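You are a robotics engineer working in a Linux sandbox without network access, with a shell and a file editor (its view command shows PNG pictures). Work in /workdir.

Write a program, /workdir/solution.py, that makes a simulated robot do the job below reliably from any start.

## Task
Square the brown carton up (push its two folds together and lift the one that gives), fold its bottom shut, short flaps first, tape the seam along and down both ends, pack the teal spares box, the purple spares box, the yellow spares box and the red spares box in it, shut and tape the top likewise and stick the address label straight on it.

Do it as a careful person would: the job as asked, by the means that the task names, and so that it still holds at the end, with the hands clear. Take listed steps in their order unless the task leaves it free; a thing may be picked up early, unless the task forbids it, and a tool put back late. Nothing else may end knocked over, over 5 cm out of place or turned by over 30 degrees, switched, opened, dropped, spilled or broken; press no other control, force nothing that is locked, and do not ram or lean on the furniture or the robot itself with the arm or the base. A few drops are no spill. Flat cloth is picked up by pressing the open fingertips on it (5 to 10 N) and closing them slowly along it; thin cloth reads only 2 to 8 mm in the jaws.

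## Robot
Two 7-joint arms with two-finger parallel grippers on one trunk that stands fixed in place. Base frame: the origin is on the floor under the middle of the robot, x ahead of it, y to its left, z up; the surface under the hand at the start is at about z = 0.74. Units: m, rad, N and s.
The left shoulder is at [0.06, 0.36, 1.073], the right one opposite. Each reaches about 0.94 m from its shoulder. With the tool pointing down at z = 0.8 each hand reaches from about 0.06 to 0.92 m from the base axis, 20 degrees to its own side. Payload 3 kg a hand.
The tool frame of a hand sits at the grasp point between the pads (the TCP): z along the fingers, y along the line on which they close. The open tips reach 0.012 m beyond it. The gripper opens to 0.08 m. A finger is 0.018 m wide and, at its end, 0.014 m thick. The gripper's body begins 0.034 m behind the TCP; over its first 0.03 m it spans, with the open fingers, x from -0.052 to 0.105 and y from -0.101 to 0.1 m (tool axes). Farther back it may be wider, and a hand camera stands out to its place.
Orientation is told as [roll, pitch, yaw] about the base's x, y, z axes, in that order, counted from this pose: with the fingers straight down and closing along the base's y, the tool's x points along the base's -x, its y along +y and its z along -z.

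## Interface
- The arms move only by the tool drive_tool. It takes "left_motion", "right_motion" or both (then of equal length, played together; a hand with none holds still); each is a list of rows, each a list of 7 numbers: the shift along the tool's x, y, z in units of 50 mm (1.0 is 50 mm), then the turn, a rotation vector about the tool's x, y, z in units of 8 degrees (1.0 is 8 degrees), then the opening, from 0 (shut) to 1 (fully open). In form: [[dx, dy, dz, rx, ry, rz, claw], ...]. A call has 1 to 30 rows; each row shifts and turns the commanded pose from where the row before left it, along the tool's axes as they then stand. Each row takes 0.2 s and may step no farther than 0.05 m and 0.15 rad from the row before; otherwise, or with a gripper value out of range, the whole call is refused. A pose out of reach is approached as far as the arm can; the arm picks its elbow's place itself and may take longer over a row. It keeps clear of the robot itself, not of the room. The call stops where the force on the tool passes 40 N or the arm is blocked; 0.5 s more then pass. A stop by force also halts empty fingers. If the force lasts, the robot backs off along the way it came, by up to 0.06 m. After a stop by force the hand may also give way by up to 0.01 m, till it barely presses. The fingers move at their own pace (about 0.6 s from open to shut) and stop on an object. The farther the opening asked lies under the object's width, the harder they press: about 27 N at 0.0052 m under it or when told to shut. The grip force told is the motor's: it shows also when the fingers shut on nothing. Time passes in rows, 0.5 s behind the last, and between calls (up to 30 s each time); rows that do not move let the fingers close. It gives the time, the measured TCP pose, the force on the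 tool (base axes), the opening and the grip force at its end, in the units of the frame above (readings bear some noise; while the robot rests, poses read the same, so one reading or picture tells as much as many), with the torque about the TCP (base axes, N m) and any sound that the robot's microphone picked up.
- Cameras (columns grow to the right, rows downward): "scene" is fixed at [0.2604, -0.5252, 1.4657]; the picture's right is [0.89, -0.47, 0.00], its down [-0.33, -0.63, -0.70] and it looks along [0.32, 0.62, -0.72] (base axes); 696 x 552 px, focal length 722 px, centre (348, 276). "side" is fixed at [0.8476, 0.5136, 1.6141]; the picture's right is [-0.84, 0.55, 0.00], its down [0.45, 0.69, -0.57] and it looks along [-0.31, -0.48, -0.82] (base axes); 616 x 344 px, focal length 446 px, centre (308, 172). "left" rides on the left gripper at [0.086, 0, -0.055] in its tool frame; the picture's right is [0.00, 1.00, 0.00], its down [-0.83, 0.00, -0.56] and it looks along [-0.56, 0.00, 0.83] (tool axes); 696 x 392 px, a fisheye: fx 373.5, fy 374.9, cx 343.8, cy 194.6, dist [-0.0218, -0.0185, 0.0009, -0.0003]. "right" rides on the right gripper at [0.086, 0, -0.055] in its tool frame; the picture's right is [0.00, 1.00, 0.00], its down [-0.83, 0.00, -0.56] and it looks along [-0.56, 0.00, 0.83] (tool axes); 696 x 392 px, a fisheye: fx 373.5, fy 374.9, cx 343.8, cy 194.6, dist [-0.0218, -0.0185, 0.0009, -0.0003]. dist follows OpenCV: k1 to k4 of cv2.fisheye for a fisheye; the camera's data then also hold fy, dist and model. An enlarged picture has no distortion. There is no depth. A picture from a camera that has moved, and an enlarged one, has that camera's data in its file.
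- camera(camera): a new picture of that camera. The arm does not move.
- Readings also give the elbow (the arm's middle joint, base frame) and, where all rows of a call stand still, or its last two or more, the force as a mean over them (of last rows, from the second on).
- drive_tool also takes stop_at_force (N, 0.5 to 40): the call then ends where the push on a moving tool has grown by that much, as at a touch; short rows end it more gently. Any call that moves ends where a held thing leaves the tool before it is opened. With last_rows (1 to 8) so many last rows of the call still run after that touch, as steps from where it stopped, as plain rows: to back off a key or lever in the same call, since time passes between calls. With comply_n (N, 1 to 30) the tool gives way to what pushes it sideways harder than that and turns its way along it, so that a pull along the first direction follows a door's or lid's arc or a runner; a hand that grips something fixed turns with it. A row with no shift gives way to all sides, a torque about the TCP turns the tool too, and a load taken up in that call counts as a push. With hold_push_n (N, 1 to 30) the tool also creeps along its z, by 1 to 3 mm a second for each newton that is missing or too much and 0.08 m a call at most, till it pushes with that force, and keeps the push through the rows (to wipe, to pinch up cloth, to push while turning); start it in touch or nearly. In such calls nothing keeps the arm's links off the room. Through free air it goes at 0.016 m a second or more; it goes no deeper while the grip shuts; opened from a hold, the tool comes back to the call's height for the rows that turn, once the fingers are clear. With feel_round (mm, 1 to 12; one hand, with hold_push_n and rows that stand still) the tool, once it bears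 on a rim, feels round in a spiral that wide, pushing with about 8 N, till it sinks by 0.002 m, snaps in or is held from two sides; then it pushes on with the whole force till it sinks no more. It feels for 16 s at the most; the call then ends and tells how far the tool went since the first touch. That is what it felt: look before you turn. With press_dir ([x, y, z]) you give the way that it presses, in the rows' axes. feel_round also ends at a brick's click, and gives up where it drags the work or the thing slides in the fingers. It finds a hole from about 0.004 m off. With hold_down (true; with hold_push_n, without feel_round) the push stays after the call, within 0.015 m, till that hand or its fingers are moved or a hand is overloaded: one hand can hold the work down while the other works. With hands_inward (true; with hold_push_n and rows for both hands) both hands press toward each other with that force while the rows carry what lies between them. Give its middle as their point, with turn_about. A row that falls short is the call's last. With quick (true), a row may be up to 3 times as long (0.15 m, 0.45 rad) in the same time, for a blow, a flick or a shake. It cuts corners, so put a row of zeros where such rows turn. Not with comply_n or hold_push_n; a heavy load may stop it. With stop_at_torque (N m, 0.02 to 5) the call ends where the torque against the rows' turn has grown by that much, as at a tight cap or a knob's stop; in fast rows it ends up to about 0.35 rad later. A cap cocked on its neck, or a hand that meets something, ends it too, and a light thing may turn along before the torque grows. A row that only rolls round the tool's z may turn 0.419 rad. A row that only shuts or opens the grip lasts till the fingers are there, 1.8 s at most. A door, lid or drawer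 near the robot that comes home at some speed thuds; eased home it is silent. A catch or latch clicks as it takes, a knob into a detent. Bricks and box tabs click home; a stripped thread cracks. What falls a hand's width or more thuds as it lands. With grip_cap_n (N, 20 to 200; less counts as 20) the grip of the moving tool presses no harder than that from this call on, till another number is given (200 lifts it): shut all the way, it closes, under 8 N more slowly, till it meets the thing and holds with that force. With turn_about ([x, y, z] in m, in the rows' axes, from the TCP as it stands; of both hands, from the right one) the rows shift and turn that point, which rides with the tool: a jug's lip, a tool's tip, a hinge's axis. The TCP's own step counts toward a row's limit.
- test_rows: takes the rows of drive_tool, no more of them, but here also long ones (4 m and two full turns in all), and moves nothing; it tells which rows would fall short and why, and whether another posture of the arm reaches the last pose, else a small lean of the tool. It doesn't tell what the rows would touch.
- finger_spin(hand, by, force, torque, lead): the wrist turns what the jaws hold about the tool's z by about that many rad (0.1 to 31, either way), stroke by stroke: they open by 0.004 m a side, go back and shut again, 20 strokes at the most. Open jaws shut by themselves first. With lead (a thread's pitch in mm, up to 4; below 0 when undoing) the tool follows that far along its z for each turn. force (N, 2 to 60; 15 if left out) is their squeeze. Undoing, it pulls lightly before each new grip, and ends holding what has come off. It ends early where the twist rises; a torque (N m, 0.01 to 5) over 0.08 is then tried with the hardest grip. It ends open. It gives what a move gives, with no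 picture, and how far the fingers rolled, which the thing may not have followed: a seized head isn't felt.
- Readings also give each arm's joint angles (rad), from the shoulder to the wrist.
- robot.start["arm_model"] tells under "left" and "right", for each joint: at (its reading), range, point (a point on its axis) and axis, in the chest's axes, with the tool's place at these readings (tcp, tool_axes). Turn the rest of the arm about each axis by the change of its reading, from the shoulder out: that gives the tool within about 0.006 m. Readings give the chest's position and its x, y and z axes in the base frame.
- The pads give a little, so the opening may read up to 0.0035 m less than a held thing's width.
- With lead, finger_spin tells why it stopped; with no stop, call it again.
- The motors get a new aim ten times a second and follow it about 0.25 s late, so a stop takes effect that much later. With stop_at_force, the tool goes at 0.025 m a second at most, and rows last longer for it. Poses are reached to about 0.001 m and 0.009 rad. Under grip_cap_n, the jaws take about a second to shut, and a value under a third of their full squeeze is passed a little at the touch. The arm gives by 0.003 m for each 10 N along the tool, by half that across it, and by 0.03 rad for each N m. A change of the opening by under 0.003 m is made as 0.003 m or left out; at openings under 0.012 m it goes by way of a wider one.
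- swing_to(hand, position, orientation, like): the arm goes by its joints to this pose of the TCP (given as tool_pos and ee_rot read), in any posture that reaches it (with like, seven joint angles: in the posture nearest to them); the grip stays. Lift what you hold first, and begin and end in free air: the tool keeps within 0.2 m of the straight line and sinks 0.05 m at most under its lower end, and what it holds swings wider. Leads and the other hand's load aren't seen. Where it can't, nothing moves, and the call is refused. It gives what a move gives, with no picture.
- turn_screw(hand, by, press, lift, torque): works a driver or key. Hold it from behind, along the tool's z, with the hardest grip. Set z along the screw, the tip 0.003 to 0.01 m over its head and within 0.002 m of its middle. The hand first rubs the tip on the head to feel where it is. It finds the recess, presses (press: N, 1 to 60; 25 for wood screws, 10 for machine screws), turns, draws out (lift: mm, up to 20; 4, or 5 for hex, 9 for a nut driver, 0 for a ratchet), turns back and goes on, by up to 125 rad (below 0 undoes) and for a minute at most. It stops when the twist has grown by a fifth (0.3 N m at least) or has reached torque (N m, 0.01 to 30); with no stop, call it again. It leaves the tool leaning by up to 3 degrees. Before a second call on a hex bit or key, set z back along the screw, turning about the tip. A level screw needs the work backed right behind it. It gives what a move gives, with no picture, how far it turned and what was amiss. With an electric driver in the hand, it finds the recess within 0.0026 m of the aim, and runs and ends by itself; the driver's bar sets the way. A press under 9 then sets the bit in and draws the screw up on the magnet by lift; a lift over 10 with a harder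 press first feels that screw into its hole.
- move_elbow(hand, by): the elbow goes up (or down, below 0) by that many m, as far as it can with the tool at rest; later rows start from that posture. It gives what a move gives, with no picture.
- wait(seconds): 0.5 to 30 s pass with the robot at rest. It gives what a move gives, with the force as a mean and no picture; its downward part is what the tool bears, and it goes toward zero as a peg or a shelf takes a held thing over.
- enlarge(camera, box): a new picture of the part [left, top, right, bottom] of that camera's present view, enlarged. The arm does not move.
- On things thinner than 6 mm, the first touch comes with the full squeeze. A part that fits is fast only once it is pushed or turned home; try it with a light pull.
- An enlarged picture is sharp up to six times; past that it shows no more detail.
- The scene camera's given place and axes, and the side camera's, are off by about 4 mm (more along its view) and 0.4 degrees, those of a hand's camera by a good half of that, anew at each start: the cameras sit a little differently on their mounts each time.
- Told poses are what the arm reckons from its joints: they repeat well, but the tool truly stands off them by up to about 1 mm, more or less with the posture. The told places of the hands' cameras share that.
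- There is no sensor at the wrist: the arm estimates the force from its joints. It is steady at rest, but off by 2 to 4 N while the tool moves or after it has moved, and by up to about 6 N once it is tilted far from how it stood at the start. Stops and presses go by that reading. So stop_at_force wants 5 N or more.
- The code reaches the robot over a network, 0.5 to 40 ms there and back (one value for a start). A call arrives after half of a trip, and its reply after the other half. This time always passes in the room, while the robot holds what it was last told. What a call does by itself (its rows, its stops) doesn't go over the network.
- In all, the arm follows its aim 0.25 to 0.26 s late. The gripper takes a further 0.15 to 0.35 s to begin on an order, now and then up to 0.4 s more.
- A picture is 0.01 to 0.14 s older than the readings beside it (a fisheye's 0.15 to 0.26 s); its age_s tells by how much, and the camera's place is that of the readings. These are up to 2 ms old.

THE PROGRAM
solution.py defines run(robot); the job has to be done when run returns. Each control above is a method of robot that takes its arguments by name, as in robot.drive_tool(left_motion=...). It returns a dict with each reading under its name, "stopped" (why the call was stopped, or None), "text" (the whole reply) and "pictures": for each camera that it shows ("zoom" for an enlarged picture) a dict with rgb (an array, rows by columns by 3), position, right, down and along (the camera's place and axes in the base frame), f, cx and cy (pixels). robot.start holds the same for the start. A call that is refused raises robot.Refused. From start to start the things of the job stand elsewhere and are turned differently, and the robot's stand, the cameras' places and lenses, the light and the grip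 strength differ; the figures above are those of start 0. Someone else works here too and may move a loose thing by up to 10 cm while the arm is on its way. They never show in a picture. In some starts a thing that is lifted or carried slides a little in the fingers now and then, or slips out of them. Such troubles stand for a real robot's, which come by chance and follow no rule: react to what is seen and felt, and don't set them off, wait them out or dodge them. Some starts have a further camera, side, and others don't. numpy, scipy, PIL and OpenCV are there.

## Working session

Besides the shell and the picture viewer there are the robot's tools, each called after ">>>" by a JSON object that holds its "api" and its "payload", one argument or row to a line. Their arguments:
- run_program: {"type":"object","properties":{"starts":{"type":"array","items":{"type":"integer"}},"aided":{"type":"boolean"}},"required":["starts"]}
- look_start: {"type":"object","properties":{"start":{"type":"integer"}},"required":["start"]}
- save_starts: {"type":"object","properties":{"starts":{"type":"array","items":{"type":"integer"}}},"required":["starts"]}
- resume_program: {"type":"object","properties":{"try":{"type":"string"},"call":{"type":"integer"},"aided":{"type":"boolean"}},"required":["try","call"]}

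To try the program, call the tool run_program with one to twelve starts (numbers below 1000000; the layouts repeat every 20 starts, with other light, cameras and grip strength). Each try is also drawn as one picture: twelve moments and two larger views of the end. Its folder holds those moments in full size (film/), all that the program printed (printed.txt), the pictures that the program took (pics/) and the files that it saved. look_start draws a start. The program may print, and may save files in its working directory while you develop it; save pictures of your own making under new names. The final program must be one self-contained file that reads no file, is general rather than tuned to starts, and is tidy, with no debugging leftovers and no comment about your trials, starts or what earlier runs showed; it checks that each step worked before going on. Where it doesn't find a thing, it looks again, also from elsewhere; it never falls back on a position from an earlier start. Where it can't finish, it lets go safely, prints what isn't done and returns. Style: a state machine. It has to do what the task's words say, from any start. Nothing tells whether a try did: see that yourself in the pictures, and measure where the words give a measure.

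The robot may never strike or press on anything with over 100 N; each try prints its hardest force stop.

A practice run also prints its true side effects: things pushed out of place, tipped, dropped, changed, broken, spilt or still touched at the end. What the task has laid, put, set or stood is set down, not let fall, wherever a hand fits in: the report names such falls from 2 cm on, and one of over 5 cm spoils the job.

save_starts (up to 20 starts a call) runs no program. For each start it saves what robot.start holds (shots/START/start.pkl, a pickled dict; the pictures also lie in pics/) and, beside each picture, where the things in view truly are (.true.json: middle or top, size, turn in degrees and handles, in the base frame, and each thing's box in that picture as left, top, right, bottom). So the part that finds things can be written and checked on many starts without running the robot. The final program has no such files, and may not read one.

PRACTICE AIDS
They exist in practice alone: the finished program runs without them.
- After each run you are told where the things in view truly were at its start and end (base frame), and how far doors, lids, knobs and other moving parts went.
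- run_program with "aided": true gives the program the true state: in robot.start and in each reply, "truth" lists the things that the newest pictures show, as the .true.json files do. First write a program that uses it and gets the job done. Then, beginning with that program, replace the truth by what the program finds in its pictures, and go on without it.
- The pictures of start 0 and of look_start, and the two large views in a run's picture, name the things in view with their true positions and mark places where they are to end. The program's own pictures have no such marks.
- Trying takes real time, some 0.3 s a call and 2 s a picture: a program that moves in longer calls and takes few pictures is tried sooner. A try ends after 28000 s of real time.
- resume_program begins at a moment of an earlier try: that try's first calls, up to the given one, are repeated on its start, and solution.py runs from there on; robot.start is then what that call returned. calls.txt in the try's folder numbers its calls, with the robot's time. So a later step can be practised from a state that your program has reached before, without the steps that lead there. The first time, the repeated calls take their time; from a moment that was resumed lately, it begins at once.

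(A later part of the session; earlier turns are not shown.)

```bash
            target = flat.moved(y=-distance)
            if clearance(self.opening_sweep(target), [self.label]) > ROOM * (2 if distance else 1):
                break
        if self.make_room(np.concatenate([self.opening_sweep(target), self.work_sweep(self.place)])):
            return self.clear
        if distance:
            self.slide_flat(target)
            return self.clear
        return self.square

    def square(self):
        """Push the two folds together, lift the one that gives, and bend it past square."""
        arms = self.arms
        arms.travel(*squaring_approach(self.carton.frame)[0], hold=1)
        if not self.still_there(self.carton, self.shoot(*HANDS)):
            return self.clear
        flat = self.carton.frame
        arms.settle(*HANDS)
        arms.both(squaring_approach(flat)[1:2])
        if arms.both(squaring_approach(flat)[2:], step=0.01, hold=1, touch=12):
            raise Trouble('the fingers came down on something')
        arms.both(squaring_arc(flat, [2]), step=0.003, hold=1)
        arms.both(squaring_arc(flat, np.linspace(2, 20, 13)[1:]), hold=2)
        arms.both(squaring_arc(flat, np.linspace(20, OVERBEND, 27)[1:]), hold=2)
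        arms.wait(25)
        arms.wait(20)
        arms.both(squaring_lay_down(flat), hold=2)
        arms.both(squaring_release(flat)[:1], step=0.004, hold=2)
        arms.both(squaring_release(flat)[1:], step=0.02)
        return self.stand_up

    def turn_over(self, turn, end):
        """Take the carton between both hands and set it down a quarter turn on."""
        arms, start = self.arms, self.carton
        arms.travel(*pair(over_side, start))
        arms.both([turn.at(start, 0, 0.025, 0.08, max(turn.swing, -20)), turn.at(start, 0, 0.025, 0.06)])
        if arms.both([turn.at(start, 0, 0.025)], step=0.02, hold=1, touch=12):
            raise Trouble('the hands met something beside the carton')
        arms.both([turn.at(start, 0, 0.003)], step=0.01, hold=2)
        free = arms.force('left') - arms.force('right')
        arms.both([turn.at(start, 0, -0.005)], step=0.002, hold=2)
        squeeze = (arms.force('left') - arms.force('right') - free) @ start.frame.R[:, 1] / 2
        if abs(squeeze) < 2:
            raise Trouble('the carton is not between the hands')
        arms.both(turn.carry(start, end, -0.005), step=0.015, hold=1)
        arms.both([turn.at(end, 90, -0.005)], step=0.003, hold=2)
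        arms.both([turn.at(end, 90, 0.025), turn.at(end, 90, 0.03, 0.06)], step=0.012)
        arms.both([pair(over_side, end)])
        arms.rest(*HANDS)

    def stand_up(self):
        """Stand the squared carton on its open top."""
        inverted = self.stages(self.place)[0]
        frame = self.carton.frame
        which, _ = self.look_at_carton(Carton(frame, lying=True, shut=False), inverted,
                                       FlatCarton(*frame.origin[:2], frame.yaw))
        if which == 2:
            return self.clear
        self.done = 1
        if which == 0:
            self.turn_over(STAND_UP, inverted)
            self.carton = inverted
        return self.spread

    def spread(self):
        """Bend the long flaps outward, out of the way of the short ones."""
        shut = self.carton.shut
        self.look_at_carton(Carton(self.carton.frame, lying=False, shut=shut))
        arms, top = self.arms, self.carton.top
        arms.travel(*pair(in_long_flap, top, 0, 0.01, 0.05))
        angles = np.linspace(-10, -38 if shut else -30, 3)
        arms.both([pair(in_long_flap, top, 0, 0.012)]
                  + [pair(in_long_flap, top, angle) for angle in angles], step=0.01, hold=3)
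        arms.both([pair(in_long_flap, top, -5, 0.004, above) for above in (0, 0.05)], step=0.02)
        return self.pack if shut else self.fold_short

    def fold_short(self):
        """Fold the short flaps in, well past level, so that they stay down."""
        shut = self.carton.shut
        self.look_at_carton(Carton(self.carton.frame, False, shut, long=-12))
        arms, top = self.arms, self.carton.top
        arms.travel(*pair(on_short_flap, top, 0, 0.012, 0.05))
        arms.both([pair(on_short_flap, top, 0, 0.012)], step=0.02)
        arms.both([pair(on_short_flap, top, a) for a in np.linspace(0, 150, 17)[1:]],
                  step=0.012, hold=2)
        arms.wait(20)
        arms.both([pair(on_short_flap, top, a) for a in np.linspace(150, 70, 10)[1:]], step=0.012)
        arms.both([pair(on_short_flap, top, 70, 0, 0.08)])
        return self.fold_long

    def fold_long(self):
        """Fold the long flaps down over the short ones."""
        shut = self.carton.shut
        self.look_at_carton(Carton(self.carton.frame, False, shut, short=80, long=-12))
        arms, top = self.arms, self.carton.top
        arms.travel(*pair(on_long_flap, top, -20, 0.014, 0.05))
        arms.both([pair(on_long_flap, top, -20, 0.012)]
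                  + [pair(on_long_flap, top, a) for a in np.linspace(-20, 91, 16)],
                  step=0.012, hold=2)
        arms.wait(20)
        arms.both([pair(on_long_flap, top, 91, 0, 0.08)], step=0.01)
        return self.tape

    def tape(self):
        """Tape the seam from the far end to the near one while the left hand holds it shut."""
        arms, shut = self.arms, self.carton.shut
        self.look_at_carton(Carton(self.carton.frame, False, shut, short=85, long=50))
        self.done = 5 if shut else 2
        arms.rest(*HANDS)
        self.take_gun()
        top = self.carton.top.moved(z=SKIN)
        flat_hand = top.R @ ry(-10) @ DOWN
        arms.travel(left=Goal(top(-0.03, 0, 0.09), flat_hand, 0.7))
        arms.go('left', Goal(top(-0.03, 0, 0.05)))
        arms.go('left', Goal(top(-0.03, 0, 0.007)), step=0.006, hold=2)
        arms.go('right', [arms.shifted('right', 0.24 * UP), gun_at(top, 0.06, 0.04, 10, y=-0.18)])
        self.check_hold('right', 0.023)
        self.tape_far_end(top)
        leaning_hand = top.R @ leaning(1, 27, -90)
        beside = top(0, 0.06) - leaning_hand @ FINGER_EDGE
        arms.go('left', [Goal(top(-0.05, 0, 0.05)), Goal(top(-0.04, 0.12, 0.08)),
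                         Goal(beside + 0.03 * UP, leaning_hand, 1.0)])
        arms.go('left', Goal(beside - 0.008 * UP), step=0.008, hold=2)
        self.tape_near_end(top)
        arms.move(arms.shifted('left', 0.1 * UP), arms.shifted('right', 0.1 * UP))
        arms.go('right', Goal(vec(0.45, -0.35, 1.08), self.held[1].R))
        self.put_down(*self.held)
        arms.rest(*HANDS)
        return self.check_tape

    def roll(self, top, path, step=0.008):
        """Take the roller along a path of (x, z, slant) over the seam."""
        self.arms.go('right', [gun_at(top, *place) for place in path], step=step, turn=3.5, hold=2)

    def roller_push(self, normal, free_torque):
        """The push on the roller along a normal, from the torque about the TCP."""
        lever = np.cross(self.arms.pose('right')[1] @ DOWN @ (ROLLER - HANDLE), normal)
        return (self.arms.torque('right') - free_torque) @ lever / (lever @ lever)

    def tape_far_end(self, top):
        """Press the tape's end onto the far wall and roll up over the edge."""
        arms, r = self.arms, ROLLER_RADIUS
        wall, slant = HALF_LENGTH + SKIN, -8
        arms.go('right', [gun_at(top, 0.15, 0.03, 0, y=-0.05), gun_at(top, 0.15, -0.03, slant)])
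        self.roll(top, [(wall + r + 0.006, -TAPE_LEG, slant)])
        free, x = arms.torque('right'), wall + r - 0.005
        for _ in range(5):
            self.roll(top, [(x, -TAPE_LEG, slant)], step=0.004)
            push = self.roller_push(top.R[:, 0], free)
            if push > 4.3:
                break
            x -= min(0.004, (5.2 - push) / 600)
        else:
            raise Trouble('the roller does not meet the far wall')
        self.roll(top, [(x, z, slant) for z in np.linspace(-TAPE_LEG, 0, 9)[1:]])
        self.roll(top, [(x - 0.002, 0.006, slant), (wall - 0.002, r - 0.002, slant),
                        (wall - 0.012, r - 0.003, slant), (wall - 0.025, r - 0.006, slant),
                        (0.07, r - 0.006, -5)])

    def tape_near_end(self, top):
        """Roll along the seam and down the near wall, and cut the tape there."""
        arms, r = self.arms, ROLLER_RADIUS
        wall, slant = -HALF_LENGTH - SKIN, 62
        self.roll(top, [(0, r - 0.006, 15), (-0.06, r - 0.006, 42), (wall + 0.01, r - 0.006, slant)])
        self.roll(top, [(wall - 0.004, r - 0.004, slant), (wall - 0.011, 0.005, slant),
                        (wall - r - 0.001, -0.004, slant)])
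        self.roll(top, [(wall - r + 0.006, -0.008, slant)], step=0.004)
        self.roll(top, [(wall - r + 0.006, -TAPE_LEG, slant)])
        self.roll(top, [(wall - r + 0.001, -TAPE_LEG, slant)])
        arms.heard = ''
        for depth in (-0.006, -0.003, 0.0, 0.002, 0.004, 0.006, 0.008):
            arms.go('right', gun_at(top, wall + depth, 0.026 - TAPE_LEG, 36, point=BLADE),
                    step=0.004, turn=3.5, hold=2)
            if 'snap' in arms.heard:
                break
        else:
            raise Trouble('the tape was not cut')
        arms.go('right', arms.shifted('right', -0.03 * top.R[:, 0]), step=0.01)

    def check_tape(self):
        """See that the flaps stay shut and the tape runs along the seam and down both ends."""
        shut = self.carton.shut
        self.look_at_carton(Carton(self.carton.frame, False, shut, short=90, long=90))
        top = self.carton.top.moved(z=SKIN)
        self.look(**{hand: viewpoint(top(s * 0.1, 0, -0.02), 0.3, top.yaw - s * 90 - 60, 35)
                     for hand, s in SIDE.items()})
        self.done = 6 if shut else 3
        return self.stick_label if shut else self.lay_down

    def lay_down(self):
        """Turn the carton onto its side."""
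        _, lying, _ = self.stages(self.place)
        self.arms.rest(*HANDS)
        self.turn_over(LAY_DOWN, lying)
        self.carton = lying
        return self.set_upright

    def set_upright(self):
        """Turn the carton onto its taped bottom."""
        upright = Carton(self.place, lying=False, shut=True)
        self.look_at_carton(Carton(self.carton.frame, lying=True, shut=True))
        self.arms.rest(*HANDS)
        self.turn_over(SET_UPRIGHT, upright)
        self.carton = upright
        return self.spread

    def pack(self):
        """Set the next box onto the lower of the two piles in the carton."""
        arms = self.arms
        if not self.boxes:
            self.done = 4
            return self.fold_short
        self.look_at_carton(Carton(self.carton.frame, False, True, long=-14))
        self.locate(*self.boxes)
        arms.rest('right')
        box, frame = self.boxes[0], self.carton.frame
        grasp = self.take_box(box, True, [self.carton, *self.others(box)])
        side = min(self.piles, key=self.piles.get)
        R = frame.R @ rz(side * 90) @ ry(PACKING_TILT) @ DOWN
        depth = max(self.piles[side] + box.size[2] - 0.001, TABLE + 0.057)
        inside = Goal(at_height(frame(0, side * 0.021), depth), R, 0.0)
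        arms.travel(left=inside._replace(p=at_height(inside.p, 1.0)), hold=1)
        self.check_hold('left', box.size[1])
        self.shoot('left')
        arms.settle('left')
        arms.go('left', Goal(at_height(inside.p, 0.9)), step=0.02)
        arms.go('left', inside, step=0.008, hold=2, touch=12)
        if arms.pose('left')[0][2] > depth + 0.01:
            arms.go('left', Goal(at_height(inside.p, 1.0)), step=0.02)
            raise Trouble(f'the {box.colour} box does not go in')
        arms.go('left', Goal(grip=(box.size[1] + 0.012) / OPENING), hold=3)
        self.held = None
        arms.go('left', Goal(at_height(inside.p, 1.0)), step=0.02, hold=1)
        self.shoot('left')
        self.piles[side] += box.size[2]
        self.boxes.remove(box)
        return self.pack

    def stick_label(self):
        """Peel the label off its feeder, lay it beside the seam and press it on."""
        arms, label = self.arms, self.label
        arms.rest(*HANDS)
        view = viewpoint(label.frame(z=FEEDER_HEIGHT), 0.24, label.frame.yaw, 15)
        if not self.find(label, self.look(left=view)):
            self.locate(label)
            raise Trouble('the label has moved')
        first, before, under, pinch = label_pinch(label)
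        upright = pinching(label.frame.yaw, 90)
        arms.travel(left=Goal(first.p + 0.08 * UP, upright, first.grip))
        arms.go('left', first, hold=1)
        arms.settle('left')
        arms.go('left', [before, under], step=0.01, hold=2)
        arms.go('left', pinch, step=0.004, hold=2)
        arms.go('left', Goal(grip=0.0), hold=4)
        arms.go('left', [Goal(pinch.p + label.frame.R @ vec(x, 0, z)) for x, z in
                         ((0.005, 0.02), (0.022, 0.05), (0.04, 0.08), (0.04, 0.13))], step=0.008, hold=2)
        self.shoot('left')
        spot = self.carton.top.moved(y=LABEL_OFFSET, z=SKIN)
        arms.go('left', [Goal(arms.aim['left'][0] + vec(-0.03, 0, 0.06), upright),
                         Goal(spot(-0.01, 0, 0.16), pinching(spot.yaw, 90)),
                         Goal(spot(-0.005, 0, 0.12), pinching(spot.yaw, 45))], hold=2)
        self.shoot('left')
        arms.go('left', [Goal(spot(x, 0, z), pinching(spot.yaw, steep)) for x, z, steep in
                         ((-0.005, 0.085, 45), (-0.015, 0.07, 45), (-0.026, 0.052, 46),
                          (-0.034, 0.038, 48))], step=0.005, hold=2)
        self.shoot('left')
        R = spot.R @ rx(10) @ ry(22) @ rz(170) @ DOWN
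        touching = spot(0.046, 0, 0.009 * sin(22) + 0.014 * sin(10)) - TIP * R[:, 2]
        away = Goal(spot(0.13, -0.12, 0.13), rz(160) @ DOWN, 0.0)
        arms.travel(right=away)
        arms.go('right', [Goal(spot(0.1, 0, 0.06), R), Goal(touching + 0.02 * UP)], hold=1)
        arms.go('right', Goal(touching - 0.004 * UP), step=0.004, hold=2)
        arms.go('left', Goal(spot(-0.03, 0, 0.04), grip=0.15), hold=3)
        arms.go('left', Goal(spot(-0.065, 0, 0.045)), step=0.003, hold=2)
        arms.go('left', Goal(spot(-0.104, 0.02, 0.1)))
        arms.go('right', [Goal(spot(0.06, 0, 0.05)), away])
        arms.rest('right')
        arms.travel(left=Goal(spot(0.04, 0, 0.04), spot.R @ DOWN, 0.0))
        for x in (0.04, 0.0, -0.04):
            arms.go('left', [Goal(spot(x, 0, 0.03)), Goal(spot(x, 0, TIP - 0.004))], step=0.006, hold=2)
            arms.go('left', Goal(spot(x, 0, 0.04)), step=0.01)
        return self.finish

    def finish(self):
        """See that the label sticks, and leave the gun where it was found."""
        top = self.carton.top
        self.look(left=viewpoint(top(), 0.3, top.yaw, 10))
        self.done = 7
        self.locate(self.gun)
        if np.linalg.norm(self.gun.frame() - self.gun_home.frame()) > 0.015:
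            self.take_gun()
            self.put_down('right', on_handle(self.gun_home))
        self.arms.rest(*HANDS)
        return None


def run(robot):
    Job(robot).run()
EOF
python3 - <<'EOF'
s=open('/workdir/src/p4_poses.py').read()
s=s.replace('''def best_grasp(''','''def carried(goal, before, after):
    """The goal that holds a thing at its new place as goal held it at the old."""
    turn = after.frame.R @ before.frame.R.T
    return Goal(after.frame() + turn @ (goal.p - before.frame()), turn @ goal.R, goal.grip)


def best_grasp(''')
open('/workdir/src/p4_poses.py','w').write(s)
EOF
python3 build.py
cat > /workdir/dev/harness.py <<'EOF'
"""dev wrapper: logging, truth comparison, checkpoints"""
import sys,os,pickle,time,builtins,traceback,json
sys.path.insert(0,'/workdir/dev')
import sol
from sol import *
np.set_printoptions(precision=4,suppress=True,linewidth=220)
LOG=open('log.txt','a',buffering=1)
def log(*a): builtins.print(*a,file=LOG)
sol.print=lambda *a: (log('!!',*a),builtins.print(*a))
def r(v,n=3): return str(np.round(v,n).tolist()).replace(', ',' ')
class Spy:
    def __init__(s,robot,n=0): s._r=robot; s.start=robot.start; s.Refused=robot.Refused; s.n=n; s.T={}; s.fresh={}; s.t=robot.start['time']; s.calls=open('trace.txt','a',buffering=1); s.note(robot.start)
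    def note(s,rep):
        if rep.get('truth'):
            s.fresh={t['name']:t for t in rep['truth']}; s.T.update(s.fresh)
    def __getattr__(s,name):
        def f(**kw):
            rep=getattr(s._r,name)(**kw); s.n+=1; s.note(rep); s.t=rep.get('time',s.t)
            if name!='camera':
                fr=[x for x in traceback.extract_stack() if x.filename.endswith('sol.py') and x.name not in('move','go','both','run','travel','<lambda>')]
                hs=[h for h in HANDS if h+'_motion' in kw or kw.get('hand')==h] or HANDS
                heard=[l[7:] for l in rep['text'].split('\n') if l.startswith('heard')]
                line=f"{s.n} {s.t:.0f}s {'>'.join(f'{x.name}:{x.lineno}' for x in fr[-2:])} "+' '.join(f"{h[0].upper()}{r(rep[h+'_tool_pos'])} F{r(rep[h+'_force'],1)} T{r(rep[h+'_wrist_torque'],2)} w{rep[h+'_grip_width']} q{r(rep[h+'_joint angles'],1)} el{r(rep[h+'_elbow'],2)}" for h in hs)+f" {heard or ''} {rep['stopped'] or ''}"
                s.calls.write(line+'\n')
                odd=[x for x in heard if set(x.replace(',',' ').split())-{'rip'}]
                if rep['stopped'] or odd or name=='swing_to' or 'out of reach' in rep['text']: log('   ',s.n,f"{fr[-1].name}:{fr[-1].lineno}",name,odd or '',(rep['stopped'] or '')[:100],[l[:150] for l in rep['text'].split('\n') if 'out of reach' in l] or '')
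                if rep['left_elbow'][1]>0.45: log('    elbow',s.n,rep['left_elbow'])
            return rep
        return f
def name(t): return t.colour if isinstance(t,Box) else type(t).__name__+('' if not isinstance(t,Carton) else '/'+'SL'[t.lying]+'os'[t.shut])
def versus(t,T):
    try:
        if isinstance(t,FlatCarton): c=T['brown carton']; yaw=c['yaw']+90; P=vec(*c['centre'])+rz(yaw)@vec(0,-.08,0); per=360
        elif isinstance(t,Carton):
            f=vec(*T['brown carton']['centre']); k=T.get('brown carton back wall'); fl=' '.join(''.join(w[0] for w in n.split()[2:4])+f"={v['now']:.0f}" for n,v in T.items() if 'now' in v and 'carton' in n and abs(v['now'])>.5)
            if k is None: return f" true front {r(f)} yaw {T['brown carton']['yaw']} {fl}"
            P=(f+k['centre'])/2; return f" err{r((t.values[:2]-P[:2])*1e3,1)} z{P[2]:.3f} yaw {T['brown carton']['yaw']} {fl}"
        elif isinstance(t,Box): c=T[t.colour+' spares box']; yaw=c['yaw']+90; P=vec(*c['centre']); per=90 if t.colour=='yellow' else 180
        elif isinstance(t,Label): c=T['address label']; yaw=c['yaw']+90; P=vec(*c['centre']); per=360
        elif isinstance(t,Gun): c=T['red tape gun']; yaw=c['yaw']; P=vec(*c['centre']); per=360
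        else: return ''
        return f" err{r([*((t.values[:2]-P[:2])*1e3),wrap(t.values[2]-yaw,per)],1)}"
    except KeyError: return ''
def desc(t,T): return f"{name(t)}{r(t.values[:2])} {r(t.values[2:],0 if len(t.values)>3 else 1)} s{t.support:.2f}{versus(t,T)}"
class Stop(BaseException): pass
STATES=[n for n,f in vars(Job).items() if callable(f)]; STATES=STATES[STATES.index('survey'):]
class DevJob(Job):
    until=None
    def shoot(s,*hands):
        v=Job.shoot(s,*hands[:1]); s.T=dict(s.robot.fresh)
        for h in hands[1:]: v+=Job.shoot(s,h); s.T.update(s.robot.fresh)
        for i,(h,x) in enumerate(zip(hands,v)): pickle.dump((x.picture,s.eyes[h].values.copy(),s.eyes[h].grey,s.arms.pose(h),s.arms.width(h),s.T),open(f'view{s.robot.n-len(hands)+i+1:03d}.pkl','wb')) if SAVE else 0
        return v
    def find(s,t,views):
        ok=Job.find(s,t,views); v=versus(t,s.T)
        if not ok or isinstance(t,Carton) or t.support<0.75: log('    ',s.robot.n,'find' if ok else 'MISS',desc(t,s.T if ok else {}))
        return ok
    def still_there(s,t,views):
        ok=Job.still_there(s,t,views); log('    ',s.robot.n,'near' if ok else 'MOVED',desc(t,s.T)); return ok
    def choose_place(s):
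        p=Job.choose_place(s); log('     place',r(p.origin[:2]),*[r(e.values*[1e3,1e3,1e3,1,1,1],1) for e in s.eyes.values()],desc(s.leaflet,{})); return p
def wrapstate(n):
    def f(s,*a,**k):
        if not a and not k and sys._getframe(1).f_code.co_name=='run':
            log(f'[{s.robot.n}|{s.robot.t:.0f}s] {n}')
            d={k:v for k,v in vars(s).items() if k not in('robot','arms')}; pickle.dump((n,d,s.arms.aim,s.arms.grip),open(f'ck{s.robot.n:03d}.pkl','wb'))
            if n==s.until: raise Stop()
        return getattr(Job,n)(s,*a,**k)
    f.__name__=n; return f
for n in STATES: setattr(DevJob,n,wrapstate(n))
SAVE=True
def main(robot,ck=None,until=None,state=None):
    n=int(ck[-7:-4]) if ck else 0
    job=DevJob(Spy(robot,n)); job.until=until
    if ck:
        st,d,job.arms.aim,job.arms.grip=pickle.load(open(ck,'rb')); vars(job).update(d); job.survey=getattr(job,state or st)
    try: job.run()
    except Stop: pass
    except Exception: log(traceback.format_exc()); raise
    log('END done',job.done,dict(job.troubles),f'{job.robot.t:.0f}s')
EOF
cat > /workdir/dev/S <<'EOF'
#!/bin/bash
# S [args of harness.main]: build and install the dev stub
cd /workdir; python3 src/build.py; python3 -m pyflakes dev/sol.py 2>/dev/null
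cat > solution.py <<EOT
import sys; sys.path.insert(0,'/workdir/dev')
import harness
def run(robot): harness.main(robot,$1)
EOT
python3 -c "import sys; sys.path.insert(0,'dev'); import sol"
EOF
chmod +x /workdir/dev/S; /workdir/dev/S; head -5 /workdir/runs/071_start1/calls.txt
```

```text
1 1.8 s drive_tool
2 1.8 s camera
3 1.8 s camera
4 5.1 s drive_tool
5 5.1 s camera
```

>>> {"api": "run_program", "payload": {
  "starts": [19],
  "aided": true
}}

```text
start 19: the program ran to its end; ended at 502 s after 194 calls; force stops 0; side effects: none; picture: runs/072_start19/film.png
truly, at the start (base frame, m): brown carton middle [0.573, -0.035, 0.742], turned -90.0 degrees; teal spares box middle [0.604, 0.352, 0.76], turned 169.0 degrees; brown carton inside top [0.528, -0.035, 0.823], turned -90.0 degrees; purple spares box middle [0.569, 0.201, 0.761], turned 141.0 degrees; yellow spares box middle [0.436, 0.169, 0.756], turned 78.0 degrees; red spares box middle [0.763, 0.076, 0.752], turned 166.0 degrees; address label middle [0.73, 0.215, 0.815], turned -90.0 degrees; brown carton back wall middle [0.573, -0.195, 0.751], turned to 178.0 degrees (shut 90.0, open 0.0); brown carton back top flap middle [0.664, -0.195, 0.751], turned to 0.0 degrees (shut 90.0, open 0.0); brown carton back bottom flap middle [0.482, -0.195, 0.751], turned to 0.0 degrees (shut 90.0, open 0.0); brown carton front top flap middle [0.664, -0.035, 0.742], turned to 0.0 degrees (shut 90.0, open 0.0); brown carton left wall middle [0.573, -0.005, 0.748], turned to 2.0 degrees (shut 90.0, open 0.0); brown carton left top flap middle [0.66, -0.005, 0.748], turned to 0.0 degrees (shut 90.0, open 0.0); red tape gun middle [0.604, -0.441, 0.769], turned 10.0 degrees; brown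 carton front bottom flap middle [0.482, -0.035, 0.742], turned to 0.0 degrees (shut 90.0, open 0.0); brown carton left bottom flap middle [0.486, -0.005, 0.748], turned to 0.0 degrees (shut 90.0, open 0.0)
truly, at the end (base frame, m): brown carton middle [0.496, -0.015, 0.792], turned 27.0 degrees; teal spares box middle [0.662, 0.291, 0.76], turned 166.0 degrees; brown carton inside top [0.533, -0.087, 0.748], turned 27.0 degrees; purple spares box middle [0.569, 0.201, 0.761], turned 141.0 degrees; yellow spares box middle [0.436, 0.169, 0.756], turned 78.0 degrees; red spares box middle [0.763, 0.076, 0.752], turned 166.0 degrees; address label middle [0.73, 0.215, 0.815], turned -90.0 degrees; brown carton back top flap middle [0.576, -0.169, 0.882], turned to -15.0 degrees (shut 90.0, open 0.0); brown carton left top flap middle [0.434, -0.139, 0.88], turned to 0.2 degrees (shut 90.0, open 0.0); brown carton back wall middle [0.572, -0.16, 0.792], turned to 90.4 degrees (shut 90.0, open 0.0); brown carton right top flap middle [0.633, -0.036, 0.88], turned to 0.1 degrees (shut 90.0, open 0.0); brown carton left wall middle [0.434, -0.139, 0.792], turned to 89.6 degrees (shut 90.0, open 0.0); red tape gun middle [0.604, -0.438, 0.769], turned 11.0 degrees; brown carton front top flap middle [0.491, -0.006, 0.882], turned to -14.8 degrees (shut 90.0, open 0.0); brown carton back bottom flap middle [0.553, -0.124, 0.742], turned to 90.0 degrees (shut 90.0, open 0.0); label feeder middle [0.756, 0.215, 0.777], turned -90.0 degrees
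truly, parts that move: brown carton back wall turns from 90 (shut) to 0 (open) degrees: 178 at the start, 47.6 to 178 on the way, 90.4 at the end; brown carton back top flap turns from 90 (shut) to 0 (open) degrees: 0 at the start, -36 to 1 on the way, -15 at the end; brown carton back bottom flap turns from 90 (shut) to 0 (open) degrees: 0 at the start, -29 to 90.3 on the way, 90 at the end; brown carton front top flap turns from 90 (shut) to 0 (open) degrees: 0 at the start, -35.4 to 1.7 on the way, -14.8 at the end; brown carton left wall turns from 90 (shut) to 0 (open) degrees: 2 at the start, 2 to 132.4 on the way, 89.6 at the end; brown carton left top flap turns from 90 (shut) to 0 (open) degrees: 0 at the start, 0 to 0.2 on the way, 0.2 at the end; brown carton front bottom flap turns from 90 (shut) to 0 (open) degrees: 0 at the start, -27.9 to 90.3 on the way, 90.2 at the end; brown carton left bottom flap turns from 90 (shut) to 0 (open) degrees: 0 at the start, 0 to 148 on the way, 89.9 at the end
pack: the fingers met something on the way down
pack: no room for the hand at the teal box
pack: no room for the hand at the teal box
pack: no room for the hand at the teal box
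Not done: pack the boxes, fold its top shut, tape its top, stick the label on
```

```bash
cd /workdir; dev/L
```

```text
== /workdir/runs/072_start19
[0|0s] survey
     9 find Gun[0.601 -0.438] [10.5] s0.66 err[-2.7 3.1 0.5]
     place [0.535 -0.09] [-0.4 1.7 4.2 0.1 -0.0 0.3] [-0.5 1.2 -3.9 -0.0 0.1 -0.0] Leaflet[0.88 -0.135] [-0.1] s0.97
[9|14s] clear
     12 MISS red[0.762 0.077] [75.3] s0.60
[15|24s] square
     19 near FlatCarton[0.573 -0.115] [0.1] s0.75
[29|103s] stand_up
     33 find Carton/Lo[0.574 -0.109] [0.0 3.0 -1.0 1.0 0.0 1.0] s0.81 err[-0.1 -6.1] z0.853 yaw -90.0 lw=87 bw=93
     33 MISS Carton/So[0.535 -0.09] [27.0 0.0 0.0 0.0 0.0 0.0] s0.39
     33 MISS FlatCarton[0.573 -0.115] [0.1] s0.26
[43|145s] spread
     46 find Carton/So[0.538 -0.089] [28.0 3.0 -1.0 1.0 -1.0 1.0] s0.75 err[0.1 0.2] z0.871 yaw -152.0 bw=92 rw=88 lw=88 ft=2
[49|157s] fold_short
     52 find Carton/So[0.535 -0.089] [28.0 3.0 -1.0 1.0 -9.0 -9.0] s0.78 err[-0.5 0.9] z0.871 yaw -152.0 bb=-11 fb=-11 bw=92 lw=88 rw=88 bt=1 ft=1
[58|193s] fold_long
     61 find Carton/So[0.532 -0.088] [27.0 3.0 77.0 81.0 -10.0 -10.0] s0.81 err[-0.4 1.1] z0.871 yaw -153.0 bb=-12 fb=-11 rb=83 lb=90 bw=92 lw=88 rw=88 bt=1
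[65|227s] tape
     68 find Carton/So[0.531 -0.086] [27.0 1.0 85.0 85.0 53.0 51.0] s0.93 err[0.1 1.6] z0.871 yaw -153.0 fb=51 bb=51 lb=90 rb=88 bw=90 lw=90 rw=90 ft=1 bt=1
     71 find Gun[0.603 -0.438] [10.6] s0.72 err[-0.7 2.9 0.6]
     73 near Gun[0.604 -0.438] [10.5] s0.64 err[-0.5 2.8 0.5]
    99 tape_near_end:1402 drive_tool ['snap']  
[108|329s] check_tape
     111 find Carton/So[0.532 -0.086] [27.0 2.0 90.0 90.0 83.0 83.0] s0.93 err[0.1 1.2] z0.871 yaw -153.0 fb=90 bb=90 lb=90 rb=90 bw=90 lw=90 rw=90 ft=1 bt=1
[114|335s] lay_down
[125|369s] set_upright
     128 find Carton/Ls[0.536 -0.088] [7.0 -1.0 -1.0 -2.0 1.0 1.0] s0.76 err[-0.2 2.0] z0.853 yaw -83.0 rw=90 rb=90 bt=1 fb=90 bw=90 bb=90 lb=90
[139|407s] spread
     142 find Carton/Ss[0.535 -0.088] [27.0 1.0 -0.0 1.0 -1.0 1.0] s0.67 err[0.1 0.6] z0.792 yaw 27.0 bt=1 bw=90 rw=90 lw=90 rb=90 fb=90
[145|420s] pack
     148 find Carton/Ss[0.534 -0.086] [28.0 1.0 -1.0 0.0 -16.0 -14.0] s0.64 err[-0.3 1.0] z0.792 yaw 27.0 ft=-15 bt=-15 bw=90 rw=90 lw=90 rb=90 fb=90
     151 MISS red[0.762 0.077] [75.6] s0.60
     157 near teal[0.603 0.353] [78.7] s1.00 err[-0.6 1.1 -0.3]
    159 pick_up:1056 drive_tool  stopped in row 7 (left hand): the force on the tool changed by as much as was asked; the commanded p 
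!! pack: the fingers met something on the way down
[161|448s] pack
     164 find Carton/Ss[0.534 -0.087] [28.0 1.0 -1.0 1.0 -16.0 -14.0] s0.64 err[-0.2 1.0] z0.792 yaw 27.0 bt=-15 ft=-15 bw=90 lw=90 rw=90 lb=90 rb=90
     167 MISS red[0.763 0.078] [75.8] s0.60
!! pack: no room for the hand at the teal box
[173|468s] pack
     176 find Carton/Ss[0.534 -0.086] [28.0 1.0 -0.0 0.0 -16.0 -14.0] s0.66 err[-0.2 1.1] z0.792 yaw 27.0 ft=-15 bt=-15 bw=90 lw=90 rw=90 lb=90 rb=90
     179 find red[0.778 0.085] [-21.1] s0.70 err[14.9 8.6 82.9]
!! pack: no room for the hand at the teal box
[182|482s] pack
     185 find Carton/Ss[0.534 -0.087] [28.0 1.0 -0.0 0.0 -16.0 -14.0] s0.65 err[-0.2 0.5] z0.792 yaw 27.0 ft=-15 bt=-15 bw=90 rw=90 lw=90 rb=90 lb=90
     188 MISS red[0.778 0.085] [-21.1] s0.60
!! pack: no room for the hand at the teal box
!! Not done: pack the boxes, fold its top shut, tape its top, stick the label on
END done 3 {'pack': 4} 502s
```

```bash
cd /workdir && wc -l src/*.py dev/sol.py && cat src/build.py && cat dev/S && cat dev/harness.py
```

```text
     3 src/build.py
   214 src/p1_base.py
   278 src/p2_vision.py
   181 src/p3_things.py
   262 src/p4_poses.py
   593 src/p5_job.py
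  1528 dev/sol.py
  3059 total
import glob
s=''.join(open(f).read() for f in sorted(glob.glob('/workdir/src/p[0-9]_*.py')))
open('/workdir/dev/sol.py','w').write(s.rstrip('\n')+'\n')
#!/bin/bash
# S [args of harness.main]: build and install the dev stub
cd /workdir; python3 src/build.py; python3 -m pyflakes dev/sol.py 2>/dev/null
cat > solution.py <<EOT
import sys; sys.path.insert(0,'/workdir/dev')
import harness
def run(robot): harness.main(robot,$1)
EOT
python3 -c "import sys; sys.path.insert(0,'dev'); import sol"
"""dev wrapper: logging, truth comparison, checkpoints"""
import sys,os,pickle,time,builtins,traceback,json
sys.path.insert(0,'/workdir/dev')
import sol
from sol import *
np.set_printoptions(precision=4,suppress=True,linewidth=220)
LOG=open('log.txt','a',buffering=1)
def log(*a): builtins.print(*a,file=LOG)
sol.print=lambda *a: (log('!!',*a),builtins.print(*a))
def r(v,n=3): return str(np.round(v,n).tolist()).replace(', ',' ')
class Spy:
    def __init__(s,robot,n=0): s._r=robot; s.start=robot.start; s.Refused=robot.Refused; s.n=n; s.T={}; s.fresh={}; s.t=robot.start['time']; s.calls=open('trace.txt','a',buffering=1); s.note(robot.start)
    def note(s,rep):
        if rep.get('truth'):
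            s.fresh={t['name']:t for t in rep['truth']}; s.T.update(s.fresh)
    def __getattr__(s,name):
        def f(**kw):
            rep=getattr(s._r,name)(**kw); s.n+=1; s.note(rep); s.t=rep.get('time',s.t)
            if name!='camera':
                fr=[x for x in traceback.extract_stack() if x.filename.endswith('sol.py') and x.name not in('move','go','both','run','travel','<lambda>')]
                hs=[h for h in HANDS if h+'_motion' in kw or kw.get('hand')==h] or HANDS
                heard=[l[7:] for l in rep['text'].split('\n') if l.startswith('heard')]
                line=f"{s.n} {s.t:.0f}s {'>'.join(f'{x.name}:{x.lineno}' for x in fr[-2:])} "+' '.join(f"{h[0].upper()}{r(rep[h+'_tool_pos'])} F{r(rep[h+'_force'],1)} T{r(rep[h+'_wrist_torque'],2)} w{rep[h+'_grip_width']} q{r(rep[h+'_joint angles'],1)} el{r(rep[h+'_elbow'],2)}" for h in hs)+f" {heard or ''} {rep['stopped'] or ''}"
                s.calls.write(line+'\n')
                odd=[x for x in heard if set(x.replace(',',' ').split())-{'rip'}]
                if rep['stopped'] or odd or name=='swing_to' or 'out of reach' in rep['text']: log('   ',s.n,f"{fr[-1].name}:{fr[-1].lineno}",name,odd or '',(rep['stopped'] or '')[:100],[l[:150] for l in rep['text'].split('\n') if 'out of reach' in l] or '')
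                if rep['left_elbow'][1]>0.45: log('    elbow',s.n,rep['left_elbow'])
            return rep
        return f
def name(t): return t.colour if isinstance(t,Box) else type(t).__name__+('' if not isinstance(t,Carton) else '/'+'SL'[t.lying]+'os'[t.shut])
def versus(t,T):
    try:
        if isinstance(t,FlatCarton): c=T['brown carton']; yaw=c['yaw']+90; P=vec(*c['centre'])+rz(yaw)@vec(0,-.08,0); per=360
        elif isinstance(t,Carton):
            f=vec(*T['brown carton']['centre']); k=T.get('brown carton back wall'); fl=' '.join(''.join(w[0] for w in n.split()[2:4])+f"={v['now']:.0f}" for n,v in T.items() if 'now' in v and 'carton' in n and abs(v['now'])>.5)
            if k is None: return f" true front {r(f)} yaw {T['brown carton']['yaw']} {fl}"
            P=(f+k['centre'])/2; return f" err{r((t.values[:2]-P[:2])*1e3,1)} z{P[2]:.3f} yaw {T['brown carton']['yaw']} {fl}"
        elif isinstance(t,Box): c=T[t.colour+' spares box']; yaw=c['yaw']+90; P=vec(*c['centre']); per=90 if t.colour=='yellow' else 180
        elif isinstance(t,Label): c=T['address label']; yaw=c['yaw']+90; P=vec(*c['centre']); per=360
        elif isinstance(t,Gun): c=T['red tape gun']; yaw=c['yaw']; P=vec(*c['centre']); per=360
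        else: return ''
        return f" err{r([*((t.values[:2]-P[:2])*1e3),wrap(t.values[2]-yaw,per)],1)}"
    except KeyError: return ''
def desc(t,T): return f"{name(t)}{r(t.values[:2])} {r(t.values[2:],0 if len(t.values)>3 else 1)} s{t.support:.2f}{versus(t,T)}"
class Stop(BaseException): pass
STATES=[n for n,f in vars(Job).items() if callable(f)]; STATES=STATES[STATES.index('survey'):]
class DevJob(Job):
    until=None
    def shoot(s,*hands):
        v=Job.shoot(s,*hands[:1]); s.T=dict(s.robot.fresh)
        for h in hands[1:]: v+=Job.shoot(s,h); s.T.update(s.robot.fresh)
        for i,(h,x) in enumerate(zip(hands,v)): pickle.dump((x.picture,s.eyes[h].values.copy(),s.eyes[h].grey,s.arms.pose(h),s.arms.width(h),s.T),open(f'view{s.robot.n-len(hands)+i+1:03d}.pkl','wb')) if SAVE else 0
        return v
    def find(s,t,views):
        ok=Job.find(s,t,views); v=versus(t,s.T)
        if not ok or isinstance(t,Carton) or t.support<0.75: log('    ',s.robot.n,'find' if ok else 'MISS',desc(t,s.T if ok else {}))
        return ok
    def still_there(s,t,views):
        ok=Job.still_there(s,t,views); log('    ',s.robot.n,'near' if ok else 'MOVED',desc(t,s.T)); return ok
    def choose_place(s):
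        p=Job.choose_place(s); log('     place',r(p.origin[:2]),*[r(e.values*[1e3,1e3,1e3,1,1,1],1) for e in s.eyes.values()],desc(s.leaflet,{})); return p
def wrapstate(n):
    def f(s,*a,**k):
        if not a and not k and sys._getframe(1).f_code.co_name=='run':
            log(f'[{s.robot.n}|{s.robot.t:.0f}s] {n}')
            d={k:v for k,v in vars(s).items() if k not in('robot','arms')}; pickle.dump((n,d,s.arms.aim,s.arms.grip),open(f'ck{s.robot.n:03d}.pkl','wb'))
            if n==s.until: raise Stop()
        return getattr(Job,n)(s,*a,**k)
    f.__name__=n; return f
for n in STATES: setattr(DevJob,n,wrapstate(n))
SAVE=True
def main(robot,ck=None,until=None,state=None):
    n=int(ck[-7:-4]) if ck else 0
    job=DevJob(Spy(robot,n)); job.until=until
    if ck:
        st,d,job.arms.aim,job.arms.grip=pickle.load(open(ck,'rb')); vars(job).update(d); job.survey=getattr(job,state or st)
    try: job.run()
    except Stop: pass
    except Exception: log(traceback.format_exc()); raise
    log('END done',job.done,dict(job.troubles),f'{job.robot.t:.0f}s')
```

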